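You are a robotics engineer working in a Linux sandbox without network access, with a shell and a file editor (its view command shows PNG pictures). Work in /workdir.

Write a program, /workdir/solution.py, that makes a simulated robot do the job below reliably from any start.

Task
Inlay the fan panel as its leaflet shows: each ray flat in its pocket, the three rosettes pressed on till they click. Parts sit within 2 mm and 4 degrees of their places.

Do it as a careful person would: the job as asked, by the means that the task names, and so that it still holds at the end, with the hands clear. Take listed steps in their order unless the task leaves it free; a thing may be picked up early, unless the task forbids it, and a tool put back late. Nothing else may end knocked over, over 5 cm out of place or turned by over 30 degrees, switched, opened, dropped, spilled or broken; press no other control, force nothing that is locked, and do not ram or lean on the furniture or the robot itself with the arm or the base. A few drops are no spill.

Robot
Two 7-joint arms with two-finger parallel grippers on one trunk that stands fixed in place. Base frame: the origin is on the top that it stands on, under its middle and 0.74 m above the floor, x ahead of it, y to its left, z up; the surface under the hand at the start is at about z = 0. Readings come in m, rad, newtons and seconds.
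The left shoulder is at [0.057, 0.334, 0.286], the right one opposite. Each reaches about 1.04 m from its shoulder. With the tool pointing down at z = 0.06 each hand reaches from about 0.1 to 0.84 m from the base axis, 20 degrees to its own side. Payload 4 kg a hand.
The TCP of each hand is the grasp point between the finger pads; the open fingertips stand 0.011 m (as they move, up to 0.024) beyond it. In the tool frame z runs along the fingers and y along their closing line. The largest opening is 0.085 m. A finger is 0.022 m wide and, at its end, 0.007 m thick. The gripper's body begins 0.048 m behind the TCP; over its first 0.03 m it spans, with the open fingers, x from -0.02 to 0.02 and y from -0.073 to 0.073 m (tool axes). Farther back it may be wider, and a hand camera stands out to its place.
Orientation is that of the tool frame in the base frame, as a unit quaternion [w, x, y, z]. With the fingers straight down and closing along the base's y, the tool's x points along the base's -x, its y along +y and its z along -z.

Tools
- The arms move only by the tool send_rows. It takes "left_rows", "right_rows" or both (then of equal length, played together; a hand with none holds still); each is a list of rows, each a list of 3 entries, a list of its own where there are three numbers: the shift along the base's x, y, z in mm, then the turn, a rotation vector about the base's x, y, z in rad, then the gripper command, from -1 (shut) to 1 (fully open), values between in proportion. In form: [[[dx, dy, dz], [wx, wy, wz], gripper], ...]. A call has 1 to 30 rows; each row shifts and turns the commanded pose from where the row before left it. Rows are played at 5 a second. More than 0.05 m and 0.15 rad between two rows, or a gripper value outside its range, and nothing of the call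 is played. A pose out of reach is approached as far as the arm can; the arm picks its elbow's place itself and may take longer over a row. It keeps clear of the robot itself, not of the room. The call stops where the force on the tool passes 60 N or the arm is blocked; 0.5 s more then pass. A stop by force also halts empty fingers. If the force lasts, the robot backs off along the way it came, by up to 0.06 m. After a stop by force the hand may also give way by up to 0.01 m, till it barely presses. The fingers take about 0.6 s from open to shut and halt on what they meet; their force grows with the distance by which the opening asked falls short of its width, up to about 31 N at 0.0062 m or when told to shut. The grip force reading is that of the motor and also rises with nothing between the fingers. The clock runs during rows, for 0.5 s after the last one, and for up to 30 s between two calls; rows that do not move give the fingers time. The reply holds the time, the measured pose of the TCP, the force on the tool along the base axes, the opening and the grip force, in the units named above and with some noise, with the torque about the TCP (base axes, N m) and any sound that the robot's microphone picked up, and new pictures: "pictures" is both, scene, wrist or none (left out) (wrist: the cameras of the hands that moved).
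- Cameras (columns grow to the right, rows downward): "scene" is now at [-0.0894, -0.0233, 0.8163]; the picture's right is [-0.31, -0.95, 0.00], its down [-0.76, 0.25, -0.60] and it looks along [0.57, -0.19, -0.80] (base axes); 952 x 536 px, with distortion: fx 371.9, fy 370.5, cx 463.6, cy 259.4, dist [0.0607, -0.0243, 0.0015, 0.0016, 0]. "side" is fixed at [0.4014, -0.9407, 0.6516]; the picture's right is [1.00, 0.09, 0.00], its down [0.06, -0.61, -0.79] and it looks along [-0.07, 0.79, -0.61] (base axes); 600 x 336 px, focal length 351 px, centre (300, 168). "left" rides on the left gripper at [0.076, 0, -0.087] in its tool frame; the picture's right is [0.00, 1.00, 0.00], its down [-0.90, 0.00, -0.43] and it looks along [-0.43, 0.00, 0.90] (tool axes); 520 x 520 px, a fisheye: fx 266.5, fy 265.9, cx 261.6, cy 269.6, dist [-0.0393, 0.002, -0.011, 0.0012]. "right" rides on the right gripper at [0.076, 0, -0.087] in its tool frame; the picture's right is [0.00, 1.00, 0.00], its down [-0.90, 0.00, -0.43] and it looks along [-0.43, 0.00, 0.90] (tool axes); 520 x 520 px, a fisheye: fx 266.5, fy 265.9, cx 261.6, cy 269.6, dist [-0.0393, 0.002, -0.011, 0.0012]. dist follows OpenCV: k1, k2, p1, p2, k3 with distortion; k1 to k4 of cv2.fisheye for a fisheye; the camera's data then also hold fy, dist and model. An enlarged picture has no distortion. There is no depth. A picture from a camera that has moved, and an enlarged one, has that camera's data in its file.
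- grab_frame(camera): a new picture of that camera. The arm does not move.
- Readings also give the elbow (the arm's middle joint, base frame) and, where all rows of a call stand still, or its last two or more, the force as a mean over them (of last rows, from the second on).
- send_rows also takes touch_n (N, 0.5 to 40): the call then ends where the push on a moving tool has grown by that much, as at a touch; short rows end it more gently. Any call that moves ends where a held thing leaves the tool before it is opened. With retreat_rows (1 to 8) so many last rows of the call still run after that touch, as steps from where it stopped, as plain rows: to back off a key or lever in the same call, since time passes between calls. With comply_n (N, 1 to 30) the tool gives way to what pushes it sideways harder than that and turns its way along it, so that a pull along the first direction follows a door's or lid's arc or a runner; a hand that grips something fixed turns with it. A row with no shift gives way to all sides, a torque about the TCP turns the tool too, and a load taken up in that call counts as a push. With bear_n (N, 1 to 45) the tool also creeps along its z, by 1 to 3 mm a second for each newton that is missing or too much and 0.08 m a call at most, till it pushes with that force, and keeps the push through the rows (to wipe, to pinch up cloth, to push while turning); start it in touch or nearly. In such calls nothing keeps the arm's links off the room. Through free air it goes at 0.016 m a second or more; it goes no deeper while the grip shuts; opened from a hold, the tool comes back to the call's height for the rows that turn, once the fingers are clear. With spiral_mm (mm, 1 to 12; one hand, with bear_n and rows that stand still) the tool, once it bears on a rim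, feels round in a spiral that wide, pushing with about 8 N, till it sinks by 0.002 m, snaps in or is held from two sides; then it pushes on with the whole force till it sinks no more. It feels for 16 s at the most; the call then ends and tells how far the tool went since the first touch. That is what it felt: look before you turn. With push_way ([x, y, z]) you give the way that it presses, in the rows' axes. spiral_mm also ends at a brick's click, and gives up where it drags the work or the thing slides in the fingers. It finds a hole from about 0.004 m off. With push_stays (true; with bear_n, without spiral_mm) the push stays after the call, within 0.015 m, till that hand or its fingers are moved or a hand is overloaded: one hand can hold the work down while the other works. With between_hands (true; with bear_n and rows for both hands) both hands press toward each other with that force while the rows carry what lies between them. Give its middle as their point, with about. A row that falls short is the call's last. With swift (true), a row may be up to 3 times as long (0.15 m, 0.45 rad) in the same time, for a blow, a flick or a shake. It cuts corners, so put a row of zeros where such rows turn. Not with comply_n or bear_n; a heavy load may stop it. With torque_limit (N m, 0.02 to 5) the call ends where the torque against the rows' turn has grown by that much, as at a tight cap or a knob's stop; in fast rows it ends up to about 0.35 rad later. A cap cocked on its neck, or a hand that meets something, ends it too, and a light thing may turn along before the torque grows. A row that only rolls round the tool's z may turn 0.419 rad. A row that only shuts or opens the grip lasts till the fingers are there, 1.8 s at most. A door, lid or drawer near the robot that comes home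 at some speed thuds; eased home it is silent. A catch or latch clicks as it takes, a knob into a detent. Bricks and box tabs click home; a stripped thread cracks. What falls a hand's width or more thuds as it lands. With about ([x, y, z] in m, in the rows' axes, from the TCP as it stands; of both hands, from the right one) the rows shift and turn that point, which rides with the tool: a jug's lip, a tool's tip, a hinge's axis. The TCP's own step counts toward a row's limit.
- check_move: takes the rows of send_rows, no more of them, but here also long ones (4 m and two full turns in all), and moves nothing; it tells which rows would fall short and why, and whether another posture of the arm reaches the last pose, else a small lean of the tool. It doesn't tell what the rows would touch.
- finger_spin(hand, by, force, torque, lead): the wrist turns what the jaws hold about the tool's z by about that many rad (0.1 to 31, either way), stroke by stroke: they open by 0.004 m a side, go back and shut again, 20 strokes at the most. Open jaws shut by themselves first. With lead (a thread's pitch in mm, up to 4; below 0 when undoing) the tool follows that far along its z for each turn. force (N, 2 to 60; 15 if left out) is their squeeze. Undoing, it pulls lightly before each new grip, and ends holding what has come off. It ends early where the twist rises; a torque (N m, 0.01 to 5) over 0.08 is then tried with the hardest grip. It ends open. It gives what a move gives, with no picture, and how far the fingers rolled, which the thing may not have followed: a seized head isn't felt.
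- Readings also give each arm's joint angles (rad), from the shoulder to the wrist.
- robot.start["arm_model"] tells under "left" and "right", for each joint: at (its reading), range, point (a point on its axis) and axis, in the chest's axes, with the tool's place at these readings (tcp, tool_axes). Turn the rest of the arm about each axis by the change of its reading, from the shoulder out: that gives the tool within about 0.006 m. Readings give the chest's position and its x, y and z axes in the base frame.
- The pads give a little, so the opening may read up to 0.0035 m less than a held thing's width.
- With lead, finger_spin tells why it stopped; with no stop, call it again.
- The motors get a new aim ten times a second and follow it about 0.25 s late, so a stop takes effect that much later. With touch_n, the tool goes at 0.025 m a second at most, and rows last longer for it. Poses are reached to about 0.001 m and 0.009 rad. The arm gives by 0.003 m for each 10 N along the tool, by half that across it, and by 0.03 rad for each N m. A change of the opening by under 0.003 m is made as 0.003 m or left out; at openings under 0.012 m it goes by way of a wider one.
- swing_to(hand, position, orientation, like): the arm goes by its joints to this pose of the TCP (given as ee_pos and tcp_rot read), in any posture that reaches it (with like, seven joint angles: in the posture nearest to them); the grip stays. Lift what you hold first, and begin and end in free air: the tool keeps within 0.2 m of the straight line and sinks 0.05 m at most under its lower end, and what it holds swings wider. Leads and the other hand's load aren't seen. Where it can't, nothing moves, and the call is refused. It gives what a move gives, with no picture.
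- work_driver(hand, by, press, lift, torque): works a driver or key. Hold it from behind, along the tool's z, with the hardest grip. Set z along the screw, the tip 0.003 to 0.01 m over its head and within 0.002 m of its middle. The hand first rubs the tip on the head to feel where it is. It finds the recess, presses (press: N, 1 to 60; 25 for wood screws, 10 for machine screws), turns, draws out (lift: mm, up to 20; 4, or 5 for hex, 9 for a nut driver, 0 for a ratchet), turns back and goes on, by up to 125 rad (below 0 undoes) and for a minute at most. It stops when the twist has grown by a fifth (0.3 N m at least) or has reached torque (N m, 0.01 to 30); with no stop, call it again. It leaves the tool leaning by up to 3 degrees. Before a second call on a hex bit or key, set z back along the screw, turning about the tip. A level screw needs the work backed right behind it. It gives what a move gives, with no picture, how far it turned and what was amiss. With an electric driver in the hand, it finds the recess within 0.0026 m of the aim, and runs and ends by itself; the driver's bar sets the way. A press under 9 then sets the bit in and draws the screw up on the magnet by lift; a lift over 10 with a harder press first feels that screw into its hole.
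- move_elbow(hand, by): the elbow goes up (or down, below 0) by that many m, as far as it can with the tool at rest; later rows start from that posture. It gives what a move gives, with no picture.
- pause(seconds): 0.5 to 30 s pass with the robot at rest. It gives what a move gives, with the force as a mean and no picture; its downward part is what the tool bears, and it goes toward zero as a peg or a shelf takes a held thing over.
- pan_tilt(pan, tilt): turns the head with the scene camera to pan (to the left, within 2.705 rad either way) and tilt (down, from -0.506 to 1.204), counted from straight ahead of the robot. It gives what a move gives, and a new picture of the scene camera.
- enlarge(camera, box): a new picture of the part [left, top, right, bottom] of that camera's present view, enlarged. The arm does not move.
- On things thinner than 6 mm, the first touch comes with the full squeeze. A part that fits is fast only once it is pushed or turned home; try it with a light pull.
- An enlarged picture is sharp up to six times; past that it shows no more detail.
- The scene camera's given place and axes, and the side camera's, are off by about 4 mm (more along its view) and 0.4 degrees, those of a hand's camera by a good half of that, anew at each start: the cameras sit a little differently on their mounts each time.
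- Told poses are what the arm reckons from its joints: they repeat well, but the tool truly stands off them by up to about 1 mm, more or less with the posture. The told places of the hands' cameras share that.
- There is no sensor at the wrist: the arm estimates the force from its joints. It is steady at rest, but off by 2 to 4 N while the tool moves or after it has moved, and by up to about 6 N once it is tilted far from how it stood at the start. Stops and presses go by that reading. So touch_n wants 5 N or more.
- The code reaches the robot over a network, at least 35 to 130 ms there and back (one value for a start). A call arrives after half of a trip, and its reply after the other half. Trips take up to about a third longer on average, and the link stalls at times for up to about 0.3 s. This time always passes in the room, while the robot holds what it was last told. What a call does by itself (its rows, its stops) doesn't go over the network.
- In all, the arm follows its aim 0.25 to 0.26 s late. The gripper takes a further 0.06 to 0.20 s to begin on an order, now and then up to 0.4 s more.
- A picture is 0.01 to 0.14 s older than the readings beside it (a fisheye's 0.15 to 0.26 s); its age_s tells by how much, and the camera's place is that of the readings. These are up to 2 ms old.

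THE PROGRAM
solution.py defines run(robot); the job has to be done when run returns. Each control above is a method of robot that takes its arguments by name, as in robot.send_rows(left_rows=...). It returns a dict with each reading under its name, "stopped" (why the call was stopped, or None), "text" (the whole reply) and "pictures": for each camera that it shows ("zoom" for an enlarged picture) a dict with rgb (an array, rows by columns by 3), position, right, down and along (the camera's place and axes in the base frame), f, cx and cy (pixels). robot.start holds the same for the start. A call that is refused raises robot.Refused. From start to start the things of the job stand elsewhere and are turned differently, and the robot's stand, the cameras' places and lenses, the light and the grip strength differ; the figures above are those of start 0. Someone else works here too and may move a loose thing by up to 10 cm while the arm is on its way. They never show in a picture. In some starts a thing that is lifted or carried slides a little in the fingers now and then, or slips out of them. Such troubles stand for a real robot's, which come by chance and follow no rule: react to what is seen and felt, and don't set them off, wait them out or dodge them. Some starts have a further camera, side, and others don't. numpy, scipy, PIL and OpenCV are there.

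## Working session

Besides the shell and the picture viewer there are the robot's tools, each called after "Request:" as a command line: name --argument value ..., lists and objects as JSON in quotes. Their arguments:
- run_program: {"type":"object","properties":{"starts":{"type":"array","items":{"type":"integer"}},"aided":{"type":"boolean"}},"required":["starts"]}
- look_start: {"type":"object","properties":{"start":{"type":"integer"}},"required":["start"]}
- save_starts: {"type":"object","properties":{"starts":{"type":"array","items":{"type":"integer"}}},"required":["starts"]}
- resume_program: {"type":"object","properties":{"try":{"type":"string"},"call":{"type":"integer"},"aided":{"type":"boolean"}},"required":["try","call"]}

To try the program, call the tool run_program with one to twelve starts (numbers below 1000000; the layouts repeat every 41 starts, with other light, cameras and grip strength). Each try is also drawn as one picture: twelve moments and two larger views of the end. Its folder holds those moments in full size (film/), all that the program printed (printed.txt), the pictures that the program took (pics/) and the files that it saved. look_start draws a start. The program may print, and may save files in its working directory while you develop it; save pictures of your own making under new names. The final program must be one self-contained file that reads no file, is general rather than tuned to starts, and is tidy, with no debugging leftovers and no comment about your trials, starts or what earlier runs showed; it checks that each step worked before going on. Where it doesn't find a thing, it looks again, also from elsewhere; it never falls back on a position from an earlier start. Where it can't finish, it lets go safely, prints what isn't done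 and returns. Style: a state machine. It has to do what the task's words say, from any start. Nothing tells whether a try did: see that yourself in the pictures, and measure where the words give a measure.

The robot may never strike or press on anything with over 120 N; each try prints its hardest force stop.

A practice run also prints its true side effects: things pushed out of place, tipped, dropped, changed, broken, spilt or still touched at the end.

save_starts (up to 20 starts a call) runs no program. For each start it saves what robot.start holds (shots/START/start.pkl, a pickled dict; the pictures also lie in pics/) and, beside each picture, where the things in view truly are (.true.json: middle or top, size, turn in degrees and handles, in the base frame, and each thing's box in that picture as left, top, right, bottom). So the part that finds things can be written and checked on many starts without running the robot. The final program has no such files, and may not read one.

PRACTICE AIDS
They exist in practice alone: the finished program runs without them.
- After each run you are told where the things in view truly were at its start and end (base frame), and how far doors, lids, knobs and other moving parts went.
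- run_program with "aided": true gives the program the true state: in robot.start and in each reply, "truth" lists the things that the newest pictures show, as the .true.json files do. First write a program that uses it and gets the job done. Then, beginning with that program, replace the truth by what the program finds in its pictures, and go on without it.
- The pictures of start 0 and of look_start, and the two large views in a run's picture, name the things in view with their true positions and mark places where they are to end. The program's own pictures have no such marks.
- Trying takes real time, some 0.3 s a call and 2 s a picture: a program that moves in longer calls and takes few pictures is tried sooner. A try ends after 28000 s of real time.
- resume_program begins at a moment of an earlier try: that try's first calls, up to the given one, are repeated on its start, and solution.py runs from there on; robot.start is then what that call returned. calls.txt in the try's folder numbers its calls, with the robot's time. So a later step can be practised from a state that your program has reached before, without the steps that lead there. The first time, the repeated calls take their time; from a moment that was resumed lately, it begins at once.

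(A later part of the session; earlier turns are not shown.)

```bash
cd /workdir && sed -n 860,1300p main.py
```

```text
        for other in self.hands:
            if other is not hand:
                self.park(other)

    def inlaid(self):
        return [place for place in self.places if place.filled]

    def sight_panel(self, hand, in_the_way):
        """The panel's pose as the hand sees it past these solids, or None if it has gone from its place."""
        view = hand.wide_view()
        view.hide(in_the_way)
        panel, support = fit_panel(view, level(*self.panel[:2, 3], 0, yaw_of(self.panel)), self.inlaid())
        return panel if support > 0.7 else None

    def search_panel(self, hands):
        """Look for the panel from one place after another."""
        for hand in hands:
            spots = [None] + [(x, y * hand.side) for y in (50, 220) for x in (330, 450)]
            for spot in spots:
                if spot is not None:
                    self.make_way_for(hand)
                    self.travel(hand, self.look_pose(hand, *spot, SEARCH_Z, 0.4 * hand.side))
                panel = find_panel(hand.wide_view(), self.inlaid())
                if panel is not None:
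                    self.panel = panel
                    return
        raise Stuck("the panel is not to be seen")

    def wanted(self):
        """The empty places of the leaflet's present step."""
        empty = [place for place in self.places if not place.filled]
        return [place for place in empty if place.step == min(other.step for other in empty)]

    def note_parts(self, hand):
        """Add what the hand's camera shows now to the loose parts."""
        kinds = {(place.shape, place.wood): None for place in self.places if not place.filled}
        for part in find_parts(hand.wide_view(), kinds, hand.oak, self.panel, self.inlaid()):
            middle = part.pose[:3, 3]
            if any(place.filled and place.shape is part.shape and place.miss(self.panel, part.pose)[0] < 15
                   for place in self.places):
                continue
            same = [other for other in self.loose if norm(other.pose[:2, 3] - middle[:2]) < 22]
            if all(part.support > other.support for other in same):
                self.loose = [other for other in self.loose if other not in same] + [part]

    def strain(self, hand, pose):
        """The cost of a tool pose low over the work: infinite out of reach, high in a tight spot."""
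        if not (hand.reaches(pose) and hand.reaches(raised(pose, HOVER))):
            return np.inf
        x, y, _ = put(pose, WRIST)
        crossing = np.clip(-hand.side * y / 100 - 1.5, 0, 1) * (7 + 0.25 * max(290 - x, 0))
        return (60 * max(hand.winding(pose)[1] - 2.5, 0) ** 2 + 1.5 * max(15 - clearance([pose], self.leaflet), 0)
                + crossing + 25 * sum(wrists_apart(pose, other) < 70 for other in hand.shunned))

    def plans(self, parts, places):
        """The ways to bring one of the parts to one of the places, the easiest first.

        A way also costs what it leaves for the other parts and places.
        """
        plans, least = [], np.full((len(parts), len(places)), 3 * MOST_COST)
        for hand, (row, part) in product(self.hands, enumerate(parts)):
            for lean, grip in part.shape.grips():
                pick = part.pose @ grip
                cost = self.strain(hand, pick) + abs(lean) + 0.5 * max(-lean, 0)
                cost += 2 * (part.shape is RAY and grip[0, 0] > 0) + 0.3 * abs(hand.winding(pick)[0] - hand.yaw)
                for column, place in enumerate(places) if cost < MOST_COST else ():
                    for petal, home in enumerate(place.poses(self.panel)):
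                        turn = abs(hand.winding(home @ grip)[0] - hand.winding(pick)[0])
                        total = cost + self.strain(hand, home @ grip) + turn
                        if total < MOST_COST:
                            plans.append(Plan(hand, part, place, grip, petal, total))
                            least[row, column] = min(least[row, column], total)
        for plan in plans:
            rest = np.delete(np.delete(least, parts.index(plan.part), 0), places.index(plan.place), 1)
            plan.cost = 1.05 * plan.cost + rest[linear_sum_assignment(rest)].sum()
        return sorted(plans, key=lambda plan: plan.cost)

    def stations(self, plan):
        """The poses from which to measure a part: over its grip, and first from beside it if it is a ray."""
        over = plan.pick @ level(z=-HOVER)
        beside = min((frame(sign * 55 * over[:3, 1] * (1, 1, 0) + (0, 0, 15)) @ over for sign in (1, -1)),
                     key=partial(self.strain, plan.hand))
        return [beside, over] if plan.part.shape is RAY and self.strain(plan.hand, beside) < MOST_COST else [over]

    def first_workable(self, plans):
        """The first plan whose whole way the arm can follow, or None."""
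        refused = []
        for plan in plans:
            hand, end = plan.hand, plan.home(self.panel) @ plan.grip
            if any(other is hand and min(wrists_apart(pose, plan.pick), wrists_apart(pose, end)) < 25
                   for other, pose in refused):
                continue
            self.make_way_for(hand)
            stations = self.stations(plan)
            fetch = self.way(hand, hand.pose, hand.yaw, stations[0], 105) + stations[1:] + [plan.pick]
            yaw = hand.path(hand.pose, hand.yaw, fetch, 400, 0.8)[1]
            bring = self.way(hand, plan.pick, yaw, end, CARRY_Z + plan.grip[2, 3], self.load(plan))
            if hand.can_follow(fetch + bring + [plan.touch(self.panel)]):
                return plan
            refused.append((hand, end if hand.can_follow(fetch) else plan.pick))
            if len(refused) == 40:
                break
        return None

    @staticmethod
    def load(plan):
        """The held part's outline in the tool's frame."""
        return put(inv(plan.grip), layers((plan.part.shape.outline, 5)))

    def sight_held(self):
        """Measure how the part sits in the fingers; tells whether it is still there."""
        plan = self.plan
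        hand, shape = plan.hand, plan.part.shape
        if hand.opening < 8:
            return False
        view = hand.close_view(shape, plan.held, 7)
        pose, support = fit_part([view], shape, plan.held, HELD_RAY if shape is RAY else HELD)
        if shape is RAY and support < 0.8:
            slipped = fit_part([view], shape, plan.held, SLIPPED_RAY)
            if slipped[1] > support + 0.1:
                pose, support = slipped
        if support > 0.55:
            plan.grip = inv(pose) @ hand.pose
        return support > 0.55

    def release(self, height=HOVER):
        """Open the fingers just clear of the handle and rise."""
        hand = self.plan.hand
        hand.open_to(max(hand.opening, self.plan.part.shape.width) + 7)
        self.holding = False
        hand.move(raised(hand.pose, 16), raised(hand.pose, height), step=12)

    def set_down(self):
        """Put the held part down on whatever is under it."""
        hand = self.plan.hand
        underside = self.plan.held[2, 3]
        hand.move(raised(hand.pose, -max(underside, 0)), step=4, touch_n=6)
        self.plan.part.pose = self.plan.held
        self.release()

    def let_go(self):
        if self.holding:
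            self.set_down()
        for hand in self.hands:
            self.park(hand)

    # ---- states

    def find_panel(self):
        self.search_panel(self.hands)
        return self.calibrate_cameras

    def calibrate_cameras(self):
        """Each hand sights the panel from three sides, which tells how its camera sits on its mount."""
        for hand in self.hands:
            self.make_way_for(hand)
            for _ in range(3):
                x, y, _ = put(self.panel, PANEL_MIDDLE)
                views, sightings = [], []
                for aside, z, yaw in ((0, LOOK_Z, 0.4), (110, 170, 1.6), (0, LOOK_Z, 3.1)):
                    if not self.travel(hand, self.look_pose(hand, x, y + aside * hand.side, z, yaw * hand.side)):
                        self.park(hand)
                        break
                    views.append(hand.wide_view())
                    panel, support = fit_panel(views[-1], self.panel, (), (20, 20, 8, 0.02, 0.02, 0.1), (8, 6, 4, 2, 2))
                    if support < 0.75:
                        self.search_panel([hand])
                        break
                    sightings.append((views[-1].told, views[-1].inverse @ panel))
                else:
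                    error, panel, misfit = calibrate(sightings)
                    if misfit < 2.5:
                        break
            else:
                raise Stuck(f"the {hand.name} camera's views of the panel disagree")
            hand.camera_error, self.panel = error, panel
            spots = views[0].pixels(put(panel, layers((inset(PANEL_OUTLINE[:61], 7)[2:-2], PANEL_TOP))))
            columns, rows = np.rint(spots[views[0].pick(views[0].clear, spots) > 0]).astype(int).T
            hand.oak = np.median(tones(views[0].rgb[rows, columns]), 0)
            if self.leaflet is None:
                self.leaflet = find_leaflet([hand.first_view] + views, hand.oak)
        return self.survey

    def survey(self):
        """Look over both sides of the panel, and over the panel itself if that is not enough."""
        self.searches += 1
        if self.searches > 4:
            raise Stuck(f"no part for the {self.wanted()[0].name} is in sight and in reach")
        self.loose = []
        _, middle, _ = put(self.panel, PANEL_MIDDLE)
        for hand in sorted(self.hands, key=lambda hand: hand.parked):
            self.make_way_for(hand)
            hand.open_to(85)
            spots = [(300, 360), (460, 360)]
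            if self.searches > 1:
                spots = [(330, 60), (470, 130), (480, 440), (300, 480), (250, 250)]
            for x, aside in spots:
                yaw = hand.side * (0.3 if self.searches < 3 else 1.2 * (self.searches - 2))
                self.travel(hand, self.look_pose(hand, x, middle + aside * hand.side, yaw=yaw))
                self.note_parts(hand)
        return self.choose

    def choose(self):
        """Pick the part, place, hand and grip for the next move of the leaflet's present step."""
        places = self.wanted()
        if not places:
            return None
        for hand in self.hands:
            if hand.twisted:
                self.park(hand)
        parts = [part for part in self.loose if (part.shape, part.wood) == (places[0].shape, places[0].wood)]
        self.plan = self.first_workable(self.plans(parts, places))
        if self.plan is None:
            return self.survey
        self.plan.place.attempts += 1
        if self.plan.place.attempts > MOST_ATTEMPTS:
            raise Stuck(f"the {self.plan.place.name} won't go home")
        return self.approach

    def approach(self):
        """Measure the part from close by, till hand and part agree."""
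        for _ in range(3):
            plan = self.plan
            hand, part = plan.hand, plan.part
            hand.grip = (part.shape.width + 18) / 42.5 - 1
            views, pose = [], part.pose
            for station in self.stations(plan):
                if not self.travel(hand, station):
                    hand.shunned += [station, plan.pick]
                    self.park(hand)
                    return self.choose
                view = hand.close_view(part.shape, pose, 14)
                found, support = fit_part(views + [view], part.shape, pose, LYING)
                if support > 0.55:
                    views, pose = views + [view], found
            if view not in views or wood_at(view, part.shape, pose, hand.oak) != part.wood:
                return self.look_around
            distance, angle = gap(part.pose, pose)
            part.pose = pose
            if distance < 12 and angle < 0.25 and hand.can_follow([plan.pick @ level(z=-30), plan.pick]):
                return self.grasp
            self.plan = self.first_workable(self.plans([part], [plan.place]))
            if self.plan is None:
                self.loose.remove(part)
                return self.choose
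        return self.choose

    def look_around(self):
        """The part is not where it was thought to be: look over that neighbourhood again."""
        hand, part = self.plan.hand, self.plan.part
        x, y = part.pose[:2, 3]
        self.loose = [other for other in self.loose if other is not part]
        hand.grip = 1.0
        self.travel(hand, self.look_pose(hand, x, y, yaw=hand.yaw))
        self.note_parts(hand)
        return self.choose

    def grasp(self):
        plan = self.plan
        hand, shape = plan.hand, plan.part.shape
        hand.move(plan.pick @ level(z=-30), plan.pick @ level(z=-15), step=15)
        hand.move(plan.pick, step=5, touch_n=8)
        if gap(hand.pose, plan.pick)[0] < 3:
            hand.open_to(0)
            self.holding = True
            if abs(hand.opening - shape.width) < 4 and self.sight_held():
                return self.carry
        self.release()
        return self.approach

    def carry(self):
        """Bring the part over its place."""
        plan = self.plan
        hand, home = plan.hand, plan.home(self.panel)
        goal = raised(home, CARRY_Z - home[2, 3]) @ plan.grip
        arrived = self.travel(hand, goal, self.load(plan))
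        if not self.sight_held():
            return self.lost
        if not arrived:
            hand.shunned.append(home @ plan.grip)
            self.set_down()
            return self.choose
        return self.align

    def lost(self):
        """The part has left the fingers, or can't be made out in them."""
        hand = self.plan.hand
        self.plan.part.pose = self.plan.held
        if hand.opening > 8:
            self.set_down()
        self.holding = False
        return self.look_around

    def align(self):
        """Measure the panel from over the place, bring the part just over it, and see that nothing shifted."""
        plan = self.plan
        hand, shape = plan.hand, plan.part.shape
        panel = self.sight_panel(hand, shape.solids(plan.held))
        if panel is None:
            return self.refind_panel
        self.panel = panel
        home = plan.home(panel)
        if shape.apart(plan.held, home) > 6:
            return self.retry
        goal = raised(home, shape.entry + 4)
        hand.move(raised(goal, 8) @ plan.grip, goal @ plan.grip, step=12)
        grip = plan.grip
        if not self.sight_held():
            return self.lost
        panel = self.sight_panel(hand, shape.solids(plan.held))
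        shifted = shape.apart(plan.held, hand.pose @ inv(grip)) > 1.2 or gap(grip, plan.grip)[1] > 0.06
        if shifted or panel is None or shape.apart(plan.home(panel), home) > 4:
            return self.retry
        return self.lay_in if shape is RAY else self.press_on

    def refind_panel(self):
        hand = self.plan.hand
        hand.move(raised(hand.pose, 100))
        self.search_panel([hand])
        return self.carry

    def lower(self, force, slack):
        """Lower the held part to its home, feeling round if it lands on a rim; tells whether it went in."""
        plan = self.plan
        hand, goal = plan.hand, plan.home(self.panel) @ plan.grip
        hand.move(raised(goal, plan.part.shape.entry + 2), step=4)
        hand.move(raised(goal, -0.5), step=3, touch_n=force)
        for options in ({}, {"spiral_mm": 3}):
            if hand.pose[2, 3] - goal[2, 3] > slack:
                hand.bear(force, **options)
        hand.ease()
        return hand.pose[2, 3] - goal[2, 3] < slack

    def lay_in(self):
        """Lower the ray onto the floor of its pocket."""
        if not self.lower(10, 3):
            return self.retry
        self.release(24)
        return self.press_flat

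    def press_flat(self):
        """Press on the ray's ridge with the shut fingers; its height tells whether the ray lies flat."""
        plan = self.plan
        hand, touch = plan.hand, plan.touch(self.panel)
        plan.part.pose = plan.home(self.panel)
        hand.grip = -1.0
        hand.move(raised(touch, 12))
        hand.move(raised(touch, -5), step=4, touch_n=6)
        plan.place.filled = abs(hand.pose[2, 3] - touch[2, 3]) < 1.7
        hand.move(raised(touch, 30))
        return self.tick_off

    def press_on(self):
        """Set the rosette on its peg and press till it clicks."""
        hand = self.plan.hand
        hand.clicked = False
        if not self.lower(10, 5):
            return self.retry
        for force in (14, 18, 22, 26, 30, 36, 44):
            if not hand.clicked:
                hand.bear(force)
        hand.ease()
        if not hand.clicked:
            return self.retry
        self.release()
        return self.check

    def retry(self):
        """Rise and come to the place anew."""
        plan = self.plan
        plan.place.attempts += 1
        if plan.place.attempts > MOST_ATTEMPTS:
            raise Stuck(f"the {plan.place.name} won't go home")
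        plan.hand.move(raised(plan.hand.pose, max(CARRY_Z - plan.held[2, 3], 0)), step=10)
        return self.carry

    def check(self):
        """See whether the rosette that was let go sits true on its peg."""
        plan = self.plan
        hand, part, place = plan.hand, plan.part, plan.place
        place.filled, part.pose = True, plan.home(self.panel)
        panel = self.sight_panel(hand, part.shape.solids(part.pose))
        pose, support = fit_part([hand.close_view(part.shape, part.pose, 8)], part.shape, part.pose, HELD)
        if panel is not None and support > 0.55:
            self.panel, part.pose = panel, pose
            if abs(yaw_of(inv(plan.home(panel)) @ pose)) > np.radians(1.5) and place.attempts < MOST_ATTEMPTS:
                return self.true_up
        return self.tick_off

    def true_up(self):
        """Take the rosette by its boss again and turn it on its peg."""
        plan = self.plan
        hand, home = plan.hand, plan.home(self.panel)
        plan.place.attempts += 3
        turned = home @ level(yaw=yaw_of(inv(home) @ plan.part.pose)) @ plan.grip
        hand.move(raised(turned, 16), turned, step=8)
        hand.open_to(0)
        hand.move(home @ plan.grip)
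        self.release()
        return self.check

    def tick_off(self):
        if self.plan.place.filled:
            self.loose.remove(self.plan.part)
            self.searches = 0
        return self.choose


def run(robot):
    Job(robot).run()
```

```bash
cd /workdir && cat mk.sh && cat dev/wrap.py && sed -n 105,160p tmp/l.txt | cut -c1-230
```

```text
#!/bin/sh
# mk.sh [RUN CALL [probe.py]]
cat main.py dev/wrap.py > solution.py
[ -n "$1" ] && echo "_RESUME=('$1',$2)" >> solution.py
[ -n "$3" ] && cat $3 >> solution.py
python3 -c "import solution"


# ---- development only
import pickle as _pk, time as _tm, traceback as _tb
_LOG=[]; _STATE=['']
import builtins as _b
def print(*a,**k):
    with open('dev.txt','a') as f: _b.print(*a,file=f)
    if str(a[0]).startswith(('Stopping','Not done','The ','Traceback')): _b.print(*a)
def _draw(view,edges,pose,label):
    im=view.rgb.copy(); im[view.clear==0]=(im[view.clear==0]*0.8).astype(np.uint8)+np.array([0,0,40],np.uint8)
    if pose is not None:
        s=edges(view,pose); at=view.pixels(put(pose,s['point'] if s.dtype.names else s)); ok=view.pick(view.clear,at)>0
        for u,v in at[ok]: cv2.circle(im,(int(u*8),int(v*8)),6,(0,255,0),-1,cv2.LINE_AA,3)
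    cv2.putText(im,label,(5,20),0,0.6,(255,255,0),2)
    return im
def _note(kind,view,edges,guess,pose,support):
    n=len(_LOG); cv2.imwrite(f'fit_{n:03d}_{_STATE[0]}.jpg',_draw(view,edges,pose,f'{n} {_STATE[0]} {kind} {support:.2f}')[...,::-1],[1,88])
    lens={k:v for k,v in view.lens.items() if k!='rgb'}
    _LOG.append(dict(kind=kind,state=_STATE[0],png=cv2.imencode('.png',view.rgb)[1],clear=cv2.imencode('.png',view.clear)[1],lens=lens,cam=view.pose,guess=guess,pose=pose,support=support,hand=view._hand))
    return n
_vi=View.__init__
def _vinit(s,picture,hand):
    _vi(s,picture,hand); s._hand=dict(name=hand.name,pose=hand.pose.copy(),opening=hand.opening,error=hand.camera_error,oak=hand.oak,truth=hand.reply.get('truth'))
View.__init__=_vinit
def _six(p): return np.r_[p[:3,3],np.degrees(turn_of(p))].round(1).tolist()
_fp=fit_part
def fit_part(views,shape,guess,spread):
    pose,sup=_fp(views,shape,guess,spread); view=views[-1]
    tr=[t for t in view._hand['truth'] or [] if shape.name in t['name'] and norm(1000*np.array(t['centre'])-put(pose,(0,0,11.5)))<15]
    if tr: print('        truth-est',(1000*np.array(tr[0]['centre'])-put(pose,(0,0,11.5))).round(1),'yaw',tr[0]['yaw'],'tilt',tr[0]['tilt'])
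    n=_note(shape.name,view,shape.edges,guess,pose,sup)
    print(f'    #{n} {shape.name} sup {sup:.2f} moved',_six(inv(guess)@pose),'at',pose[:3,3].round(1),'yaw %.1f tilt %.1f'%(np.degrees(yaw_of(pose)),np.degrees(tilt_of(pose))),'w %.1f'%view._hand['opening'])
    return pose,sup
_fl=fit_panel
_quiet=[False]
def fit_panel(view,guess,inlaid=(),*a,**k):
    pose,sup=_fl(view,guess,inlaid,*a,**k)
    if _quiet[0]: return pose,sup
    n=_note('panel',view,partial(panel_edges,inlaid=inlaid),guess,pose,sup); _LOG[-1]['inlaid']=[p.name for p in inlaid]
    print(f'    #{n} panel sup {sup:.2f}',_six(pose))
    return pose,sup
_fnd=find_panel
def find_panel(view,inlaid):
    _quiet[0]=True; pose=_fnd(view,inlaid); _quiet[0]=False
    n=_note('findpanel',view,partial(panel_edges,inlaid=inlaid),None,pose,0); print(f'    #{n} find panel',None if pose is None else _six(pose))
    return pose
_mv=Hand.move
def _move(s,*goals,**k):
    ok=_mv(s,*goals,**k)
    if not ok or _STATE[0] in('lay_in','press_on','press_flat'): print('      move',ok,(s.pose-goals[-1])[:3,3].round(1),np.degrees(turn_of(s.pose@inv(goals[-1]))).round(1), '' if ok else ('to',goals[-1][:3,3].round(),s.reply[s.name+'_joint angles']))
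    return ok
Hand.move=_move
_fps=find_parts
def find_parts(view,kinds,oak,*a):
    parts=_fps(view,kinds,oak,*a)
    n=_note('wide',view,lambda v,p:np.vstack([np.zeros((1,3))]+[put(q.pose,q.shape.edges(v,q.pose)['point']) for q in parts]),None,np.eye(4),0)
    print(f'    #{n} parts',[(q.wood[0]+q.shape.name[0],*q.pose[:2,3].round().astype(int).tolist(),round(float(q.support),2)) for q in parts])
    return parts
_wa=wood_at
def wood_at(view,shape,pose,oak):
    w=_wa(view,shape,pose,oak)
    if view.lens.get('model')!='fisheye':
        spots=np.vstack([layers((shape.outline*share,10)) for share in (0.2,0.35,0.5,0.65,0.8)]); px=view.pixels(put(pose,spots))
        c,r=np.rint(px[view.pick(view.clear,px)>0]).astype(int).T
        if len(c): print('      tone',w,(tones(np.median(view.rgb[r,c],0))-oak).round(2))
    return w
_cal=calibrate
def calibrate(s):
    e,p,m=_cal(s); print('    calib',np.r_[e[:3,3],np.degrees(turn_of(e))].round(2),_six(p),round(m,2)); return e,p,m
_send=Hand.send
def _snd(s,rows,**k):
    ok=_send(s,rows,**k); r=s.reply
    if not ok or k or r.get('heard') or 'out of reach' in r['text']: print('    send',s.name[0],k,'->',r['stopped'] and r['stopped'][:110],s.pose[:3,3].round(1),'F',np.round(r[s.name+'_wrist_force'],1),{a:b for a,b in r.items() if 'sound' in a or 'heard' in a})
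    if 'out of reach' in r['text'] or 'spiral_mm' in k: print('     ',[x for x in r['text'].split(chr(10)) if not x.startswith(('left_','right_','chest','head','t:','truth'))])
    return ok
Hand.send=_snd
def _wrap(name):
    f=getattr(Job,name)
    def g(s,*a,**k):
        _STATE[0]=name; p=s.plan
        if _CALLS[0] not in _SNAP:
            buf=_io.BytesIO(); _P(buf).dump({k:v for k,v in s.__dict__.items() if not callable(v)}); _SNAP[_CALLS[0]]=(name,buf.getvalue())
        print(f'[{max(h.reply["t"] for h in s.hands):.0f} c{_CALLS[0]}] {name}',(f'{p.hand.name} {p.place.name} cost {p.cost:.0f} from {p.part.pose[:3,3].round()} lean {np.degrees(norm(Hand.split(p.pick)[0])):.0f}' if name=='approach' else f'leaflet {s.leaflet}' if name=='survey' else ''),flush=True)
        return f(s,*a,**k)
    g.__name__=name; setattr(Job,name,g)
import inspect as _in
_src=None
for _n in list(Job.__dict__)[list(Job.__dict__).index('find_panel'):]:
    if callable(Job.__dict__[_n]) and not _n.startswith('_') and _n!='lower': _wrap(_n)
import io as _io
_CALLS=[0]; _SNAP={}; _RESUME=None; _probe=None
class _Counted:
    def __init__(s,robot): s._r=robot; s.start=robot.start; s.Refused=robot.Refused
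    def __getattr__(s,name):
        f=getattr(s._r,name)
        def g(**k):
            r=f(**k); _CALLS[0]+=1; return r
        return g
class _P(_pk.Pickler):
    def persistent_id(s,o):
        if isinstance(o,Shape): return ('shape',o.name)
        if isinstance(o,View): return ('view',0)
        if isinstance(o,_Counted): return ('robot',0)
        if isinstance(o,type) and o in (Hand,Part,Place,Plan): return ('class',o.__name__)
        if isinstance(o,np.ndarray) and o.ndim==3: return ('img',o.shape)
class _U(_pk.Unpickler):
    def persistent_load(s,p):
        return {'shape':lambda n:{x.name:x for x in (RAY,LARGE,SMALL)}[n],'robot':lambda n:s.robot,'view':lambda n:None,'class':lambda n:globals()[n],'img':lambda n:np.zeros(n,np.uint8)}[p[0]](p[1])
def run(robot):
    robot=_Counted(robot)
    try:
        if _RESUME:
            name,data=_pk.load(open(f'/workdir/runs/{_RESUME[0]}/snaps.pkl','rb'))[_RESUME[1]]; _CALLS[0]=_RESUME[1]
            u=_U(_io.BytesIO(data)); u.robot=robot; job=Job.__new__(Job); job.__dict__.update(u.load()); job.robot=robot; job.find_panel=getattr(job,name)
        else: job=Job(robot)
        if _probe: _probe(job)
        else: job.run()
        print('PANEL',_six(job.panel))
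    except Exception: print(_tb.format_exc())
    finally: _pk.dump(_LOG,open('log.pkl','wb')); _pk.dump(_SNAP,open('snaps.pkl','wb'))
[156 c115] choose 
[162 c118] approach right cherry ray in pocket 3 cost 33 from [185. 239.   7.] lean 10
        truth-est [-0.4  0.9  0.7] yaw -90.0 tilt 0
    #36 ray sup 0.99 moved [0.4, 0.3, 2.1, 1.1, -0.3, -0.3] at [185.4 239.1   8.8] yaw -89.9 tilt 0.4 w 38.0
        truth-est [-0.7  0.6  0.1] yaw -90.0 tilt 0
    #37 ray sup 0.95 moved [-0.4, 0.2, 0.6, -0.4, 0.5, -0.1] at [185.6 239.5   9.4] yaw -90.0 tilt 0.9 w 38.0
[169 c123] grasp 
    send r {'touch_n': 8} -> None [185.9 217.4  47. ] F [ 0.  -0.7 -1.1] {}
        truth-est [-0.6  0.3  0. ] yaw -90.0 tilt 0
    #38 ray sup 0.99 moved [0.2, 0.1, 0.1, 0.0, -0.1, 0.4] at [185.5 239.8   9.5] yaw -89.7 tilt 0.9 w 19.7
[174 c127] carry 
        truth-est [-0.6  0.   0.2] yaw -40.0 tilt 1
    #39 ray sup 0.94 moved [-0.5, -0.0, -0.3, 0.0, -0.0, 0.1] at [ 285.6 -107.1   61.4] yaw -39.6 tilt 0.3 w 19.7
[178 c129] align 
    #40 panel sup 0.96 [209.2, -43.8, 0.0, 0.0, -0.0, -89.5]
        truth-est [-1.1 -0.2 -6. ] yaw -40.0 tilt 1
    #41 ray sup 0.87 moved [0.7, 0.3, 5.5, -0.0, -0.3, 0.0] at [ 286.2 -107.9   36.5] yaw -39.6 tilt 0.6 w 19.7
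    #42 panel sup 0.87 [209.3, -43.7, 0.0, -0.0, -0.1, -89.6]
[179 c133] lay_in 
    send r {'touch_n': 10} -> r4 touch [ 303.3 -121.8   59.3] F [ 2.1 -0.1 -2. ] {}
      move False [0.6 0.  7.1] [ 0.3 -0.1 -0.1] ('to', array([ 303., -122.,   52.]), [-0.075, 0.716, -0.873, 2.194, 0.67, 0.581, 1.183])
    send r {'bear_n': 10, 'push_way': [0, 0, -1]} -> None [ 303.5 -121.8   57.9] F [ 1.9 -2.4 10. ] {}
    send r {'bear_n': 10, 'push_way': [0, 0, -1], 'spiral_mm': 3} -> None [ 299.9 -130.2   57.6] F [ 6.7 -1.3  6.1] {}
      ["right joints allow a turn about the tool's z of: [6.109, -2.443]", 'the right tool went since the first touch: [-0.0033, -0.0087, -0.0002]']
[195 c138] retry 
[196 c139] carry 
        truth-est [-0.6  0.9 -2. ] yaw -41.0 tilt 3
    #43 ray sup 0.96 moved [1.4, 0.2, -4.8, 0.0, -0.1, -1.3] at [ 284.5 -107.9   56.5] yaw -40.5 tilt 0.3 w 19.7
[197 c141] align 
    #44 panel sup 0.94 [206.2, -50.5, 0.0, -0.0, -0.0, -90.9]
[197 c142] retry 
[198 c143] carry 
        truth-est [-1.   0.2 -1.8] yaw -41.0 tilt 3
    #45 ray sup 0.92 moved [-0.1, 0.3, -0.0, -0.0, -0.1, 0.1] at [ 281.  -115.2   61.3] yaw -40.9 tilt 0.1 w 19.7
[199 c145] align 
    #46 panel sup 0.94 [206.1, -50.3, -0.0, -0.0, -0.0, -90.9]
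        truth-est [-0.1 -0.1 -2.8] yaw -41.0 tilt 2
    #47 ray sup 0.74 moved [-1.2, -0.3, 1.3, 0.0, 0.0, -0.3] at [ 279.1 -114.9   32.3] yaw -41.2 tilt 0.3 w 19.7
        truth-est [-1.   0.8 -3.8] yaw -41.0 tilt 2
    #48 ray sup 0.82 moved [-0.7, -0.5, 2.4, 0.0, 3.3, -0.4] at [ 279.4 -115.4   33.3] yaw -41.4 tilt 3.6 w 19.7
    #49 panel sup 0.92 [206.3, -50.4, 0.0, -0.0, -0.1, -90.9]
[201 c149] retry 
[203 c150] carry 
        truth-est [-0.7  0.7 -1.7] yaw -41.0 tilt 2
    #50 ray sup 0.97 moved [0.7, -0.2, -1.5, 0.0, -0.1, 0.3] at [ 281.7 -115.7   60.2] yaw -40.5 tilt 0.0 w 19.7
[204 c152] align 
    #51 panel sup 0.94 [205.8, -50.6, 0.0, -0.0, -0.0, -90.9]
        truth-est [ 0.2 -0.3 -1.3] yaw -41.0 tilt 3
    #52 ray sup 0.81 moved [-0.3, 0.1, -0.1, 0.1, -0.0, -0.3] at [ 280.9 -115.8   30.8] yaw -41.3 tilt 0.4 w 19.7
    #53 panel sup 0.89 [206.0, -50.4, 0.1, -0.0, -0.1, -91.0]
[206 c156] lay_in 
    send r {'touch_n': 10} -> None [ 298.1 -130.3   57.8] F [ 3.6 -0.2  0.7] {}
[212 c160] press_flat 
    send r {'touch_n': 6} -> r6 touch [ 284.3 -118.4   68.4] F [ 0.8  0.5 -0.3] {}
      move False [-0.3  0.2  4.7] [ 0.1  0.1 -0. ] ('to', array([ 285., -119.,   64.]), [-0.059, 0.681, -0.897, 2.222, 0.635, 0.581, 1.168])
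[215 c163] tick_off 
```

```bash
cd /workdir && ls runs && python3 dev/sum.py 024 && python3 dev/sum.py 026 && cat dev/sum.py
```

```text
004_start0
005_start0
006_start0
007_start0
008_start0
009_start0
010_start0
011_start1
011_start2
011_start3
011_start4
012_start4
013_start4
014_start4
015_start4
016_start4
017_start1
017_start3
017_start4
017_start5
018_start5
019_start5
020_start5
021_start5
022_start5
023_start5
024_start1
024_start20
024_start4
024_start6
025_start1
025_start20
025_start34
025_start38
026_start1
026_start20
026_start34
026_start38
024_start1 {'survey': 3, 'look_around': 3, 'approach': 15} spiral 0 reach 0 drop 0 snap ['30', '30', '30'] []
024_start20 {'survey': 1, 'look_around': 1, 'retry': 6, 'refind_panel': 1, 'approach': 16} spiral 0 reach 3 drop 0 snap ['30', '30', '30'] []
024_start4 {'survey': 1, 'retry': 1, 'approach': 13} spiral 0 reach 1 drop 0 snap ['30', '30', '30'] []
024_start6 {'survey': 1, 'look_around': 1, 'approach': 13} spiral 1 reach 0 drop 0 snap ['30', '30', '30'] []
026_start1 {'survey': 1, 'retry': 1, 'approach': 12} spiral 0 reach 0 drop 0 snap ['22', '22', '18'] []
026_start20 {'survey': 1, 'retry': 2, 'approach': 12} spiral 2 reach 0 drop 0 snap ['22', '14', '22'] []
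026_start34 {'survey': 1, 'look_around': 1, 'retry': 4, 'lost': 1, 'true_up': 1, 'approach': 13} spiral 2 reach 0 drop 1 snap ['22', '22', '22'] []
026_start38 {'survey': 1, 'true_up': 2, 'approach': 12} spiral 0 reach 0 drop 0 snap ['26', '22', '18'] []
import sys,re,glob
for r in sorted(sum((glob.glob(f'/workdir/runs/{a}*') for a in sys.argv[1:]),[])):
    t=open(r+'/dev.txt').read()
    c=lambda k:len(re.findall(k,t))
    print(r.split('/')[-1],{k:c(r'\] '+k) for k in('survey','look_around','retry','lost','refind_panel','true_up','approach') if c(r'\] '+k)},'spiral',c("'spiral_mm'"),'reach',c('out of reach'),'drop',c('left the tool'),
      'snap',re.findall(r"'bear_n': (\d+).*snap",t), re.findall(r'^(?:Stopping|Not done|Traceback).*',t,re.M))
```

```bash
cd /workdir && cat dev/t_held.py && cat dev/lg.py && ls dev && grep -n -B12 "'spiral_mm'" runs/026_start20/dev.txt runs/024_start6/dev.txt | cut -c1-220
```

```text
import sys; sys.path.insert(0,'/workdir/dev')
from lg import *
rows=[]
for run in sys.argv[1:]:
    L=lg(run)
    for n,e in enumerate(L):
        if e['kind']!='ray' or e['state'] not in('grasp','carry','align') or not e['hand']['truth'] or e['support']<0.5: continue
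        tr=[t for t in e['hand']['truth'] if 'ray' in t['name'] and 'board' not in t['name'] and norm(1000*np.array(t['centre'])-put(e['pose'],(0,0,11.5)))<9]
        if not tr: continue
        c=1000*np.array(tr[0]['centre']); v=mkview(e); g=e['guess']
        side=(inv(g)@e['hand']['pose'])[0,0]>0
        out=[(c-put(g,(0,0,11.5)))[2]]
        for sp in (HELD_RAY,(6,6,4,0.002,0.004,0.15),(6,6,4,0.002,0.0015,0.15)):
            p,s=fit_part([v],RAY,g,sp); out+=[(c-put(p,(0,0,11.5)))[2],s,np.degrees(turn_of(inv(g)@p)[1])]
        rows.append([side]+out)
        if max(abs(out[0]),abs(out[1]),abs(out[4]),abs(out[7]))>1.7 or min(out[2],out[5],out[8])<0.75: print(run,n,e['state'],'wide' if side else 'tip',np.round(out,2))
R=np.array(rows,float)
for s in(0,1):
    r=R[(R[:,0]==s)&(abs(R[:,1])<1.7)]; print('wide' if s else 'tip',len(r),'dz rms',np.sqrt((r[:,[1,2,5,8]]**2).mean(0)).round(2),'sup',r[:,[3,6,9]].mean(0).round(3),'pitch rms',np.sqrt((r[:,[4,7,10]]**2).mean(0)).round(2))
import sys,glob; sys.path.insert(0,'/workdir')
from tools import *
from main import *
import main as M
def log(n): return pickle.load(open(glob.glob(f'runs/{n:03d}_*')[0]+'/log.pkl','rb'))
def mkview(e):
    v=View.__new__(View); v.lens=dict(e['lens']); v.rgb=cv2.imdecode(e['png'],1); v.lens['rgb']=v.rgb
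    v.clear=cv2.imdecode(e['clear'],0); v.pose=e['cam']; v.inverse=inv(v.pose); v.told=camera_pose(v.lens)
    v.colours=cv2.GaussianBlur(v.rgb.astype(np.float32) @ OPPONENT.T, (0, 0), 0.8)
    v.hues = cv2.GaussianBlur(np.ascontiguousarray(tones(v.rgb)[..., 1:]), (0, 0), 1.1)
    return v
def six(p): return np.r_[p[:3,3],np.degrees(turn_of(p))].round(1).tolist()
def draw(view,edges,pose,s=1):
    im=cv2.resize(view.rgb,None,fx=s,fy=s,interpolation=cv2.INTER_CUBIC)
    S=edges(view,pose); at=view.pixels(put(pose,S['point'])); ok=view.pick(view.clear,at)>0
    for (u,v),w in zip(((at+.5)*s-.5)[ok],S['weight'][ok]): cv2.circle(im,(int(u*8),int(v*8)),7,(0,255,0) if w>.5 else (0,160,255),-1,cv2.LINE_AA,3)
    return im
SH={s.name:s for s in (RAY,LARGE,SMALL)}
def lg(p): return pickle.load(open('runs/'+p+'/log.pkl','rb'))
anom.py
col.py
d.sh
e1.py
e2.py
e3.py
geo.py
gpanel.py
gray.py
gros.py
layouts.py
lg.py
lib0.py
main_v1.py
main_v2.py
main_v3.py
mkplan.py
p1.py
show.py
sum.py
t_cal.py
t_col.py
t_fit.py
t_held.py
t_leaf.py
t_leaf2.py
t_mask.py
t_plan.py
t_seat.py
t_start.py
wrap.py
x.py
runs/026_start20/dev.txt-154-        truth-est [0.9 0.1 0.1] yaw 146.0 tilt 1
runs/026_start20/dev.txt-155-    #44 ray sup 0.92 moved [1.0, 0.1, -0.0, 0.0, -0.1, 0.2] at [228.1  59.9  62.4] yaw 146.6 tilt 0.2 w 19.6
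runs/026_start20/dev.txt-156-[233 c153] align 
runs/026_start20/dev.txt-157-    #45 panel sup 0.89 [311.5, 5.0, -0.1, 0.0, -0.1, 96.1]
runs/026_start20/dev.txt-158-        truth-est [0.9 0.6 0.3] yaw 146.0 tilt 1
runs/026_start20/dev.txt-159-    #46 ray sup 0.98 moved [0.0, 0.6, 0.1, 0.0, -0.1, 0.0] at [229.   59.4  31.2] yaw 146.1 tilt 0.4 w 19.6
runs/026_start20/dev.txt-160-    #47 panel sup 0.80 [311.2, 4.4, -0.0, 0.1, -0.1, 96.1]
runs/026_start20/dev.txt-161-[235 c157] lay_in 
runs/026_start20/dev.txt-162-      move True [ 0.3 -0.5 -0. ] [-0.1 -0.1  0. ] 
runs/026_start20/dev.txt-163-    send r {'touch_n': 10} -> stopped in row 4 (right hand): the force on the tool changed by as much as was asked; the commanded pose now l [208.   75.8  65.6] F [-0.3 -0.8 -1.7] {}
runs/026_start20/dev.txt-164-      move False [ 0.2 -0.2  7.4] [-0.1 -0.1  0. ] ('to', array([208.,  76.,  58.]), [1.443, 0.717, 0.005, 1.759, 0.408, 0.876, -2.346])
runs/026_start20/dev.txt-165-    send r {'bear_n': 10, 'push_way': [0, 0, -1]} -> None [208.   75.9  65.2] F [-1.3 -3.8  9.6] {}
runs/026_start20/dev.txt:166:    send r {'bear_n': 10, 'push_way': [0, 0, -1], 'spiral_mm': 3} -> stopped in row 5 (right hand): it sank and bears again, or is held from two sides; the commanded pose is now t [207.1  74.
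--
runs/026_start20/dev.txt-187-        truth-est [ 2.  -2.2 -0.2] yaw 126.0 tilt 1
runs/026_start20/dev.txt-188-    #51 ray sup 1.00 moved [-0.0, 0.4, -0.1, 0.0, 0.2, 0.0] at [252.   85.2  61.7] yaw 126.0 tilt 0.1 w 19.6
runs/026_start20/dev.txt-189-[272 c180] align 
runs/026_start20/dev.txt-190-    #52 panel sup 0.93 [309.5, 6.6, 0.1, 0.1, -0.0, 96.0]
runs/026_start20/dev.txt-191-        truth-est [ 2.9 -1.6 -1. ] yaw 126.0 tilt 1
runs/026_start20/dev.txt-192-    #53 ray sup 0.98 moved [-0.3, -0.1, 0.3, 0.0, 0.1, -0.0] at [251.   87.6  31.5] yaw 126.0 tilt 0.3 w 19.6
runs/026_start20/dev.txt-193-    #54 panel sup 0.85 [309.3, 6.1, 0.2, 0.2, 0.0, 96.0]
runs/026_start20/dev.txt-194-[273 c184] lay_in 
runs/026_start20/dev.txt-195-      move True [0.3 0.3 0.1] [ 0.3 -0.1 -0. ] 
runs/026_start20/dev.txt-196-    send l {'touch_n': 10} -> stopped in row 4 (left hand): the force on the tool changed by as much as was asked; the commanded pose now li [239.4 103.   62.5] F [-0.3 -1.2  1.1] {}
runs/026_start20/dev.txt-197-      move False [ 0.1 -0.2  7.5] [ 0.2  0.1 -0. ] ('to', array([239., 103.,  55.]), [0.742, 0.457, -0.208, 2.327, 0.253, 0.389, -0.225])
runs/026_start20/dev.txt-198-    send l {'bear_n': 10, 'push_way': [0, 0, -1]} -> None [239.3 102.8  62.2] F [-0.8 -0.3 11.4] {}
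runs/026_start20/dev.txt:199:    send l {'bear_n': 10, 'push_way': [0, 0, -1], 'spiral_mm': 3} -> stopped in row 5 (left hand): it sank and bears again, or is held from two sides; the commanded pose is now th [239.2 103.
--
runs/024_start6/dev.txt-278-        truth-est [0.4 0.  0.3] yaw -65.0 tilt 1
runs/024_start6/dev.txt-279-    #70 ray sup 0.96 moved [-1.0, 0.1, 0.2, -0.0, -0.0, 0.0] at [299.6 -68.   62.2] yaw -64.9 tilt 0.2 w 19.7
runs/024_start6/dev.txt-280-[317] align 
runs/024_start6/dev.txt-281-    #71 panel sup 0.94 [257.9, 21.6, -0.0, 0.0, 0.0, -175.4]
runs/024_start6/dev.txt-282-        truth-est [ 1.4 -0.3 -0.2] yaw -65.0 tilt 1
runs/024_start6/dev.txt-283-    #72 ray sup 0.98 moved [-0.4, -0.5, 0.3, -0.0, -0.0, 0.1] at [298.6 -68.8  30.7] yaw -65.4 tilt 0.3 w 19.7
runs/024_start6/dev.txt-284-    #73 panel sup 0.97 [257.0, 21.8, 0.0, 0.0, 0.0, -175.6]
runs/024_start6/dev.txt-285-[318] lay_in 
runs/024_start6/dev.txt-286-      move True [ 0.7  0.3 -0.4] [ 0.3  0.1 -0. ] 
runs/024_start6/dev.txt-287-    send r {'touch_n': 10} -> stopped in row 4 (right hand): the force on the tool changed by as much as was asked; the commanded pose now l [308.8 -86.3  64. ] F [2.2 0.7 1.6] {}
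runs/024_start6/dev.txt-288-      move False [0.6 0.4 7.6] [ 0.1 -0.2 -0.1] ('to', array([308., -87.,  56.]), [1.274, 0.578, 0.686, 2.185, -0.668, 0.588, -1.232])
runs/024_start6/dev.txt-289-    send r {'bear_n': 10, 'push_way': [0, 0, -1]} -> None [308.7 -86.2  63.8] F [ 0.9 -0.3  9.3] {}
runs/024_start6/dev.txt:290:    send r {'bear_n': 10, 'push_way': [0, 0, -1], 'spiral_mm': 3} -> stopped in row 6 (right hand): it sank and bears again, or is held from two sides; the commanded pose is now t [306.1 -86.7
```

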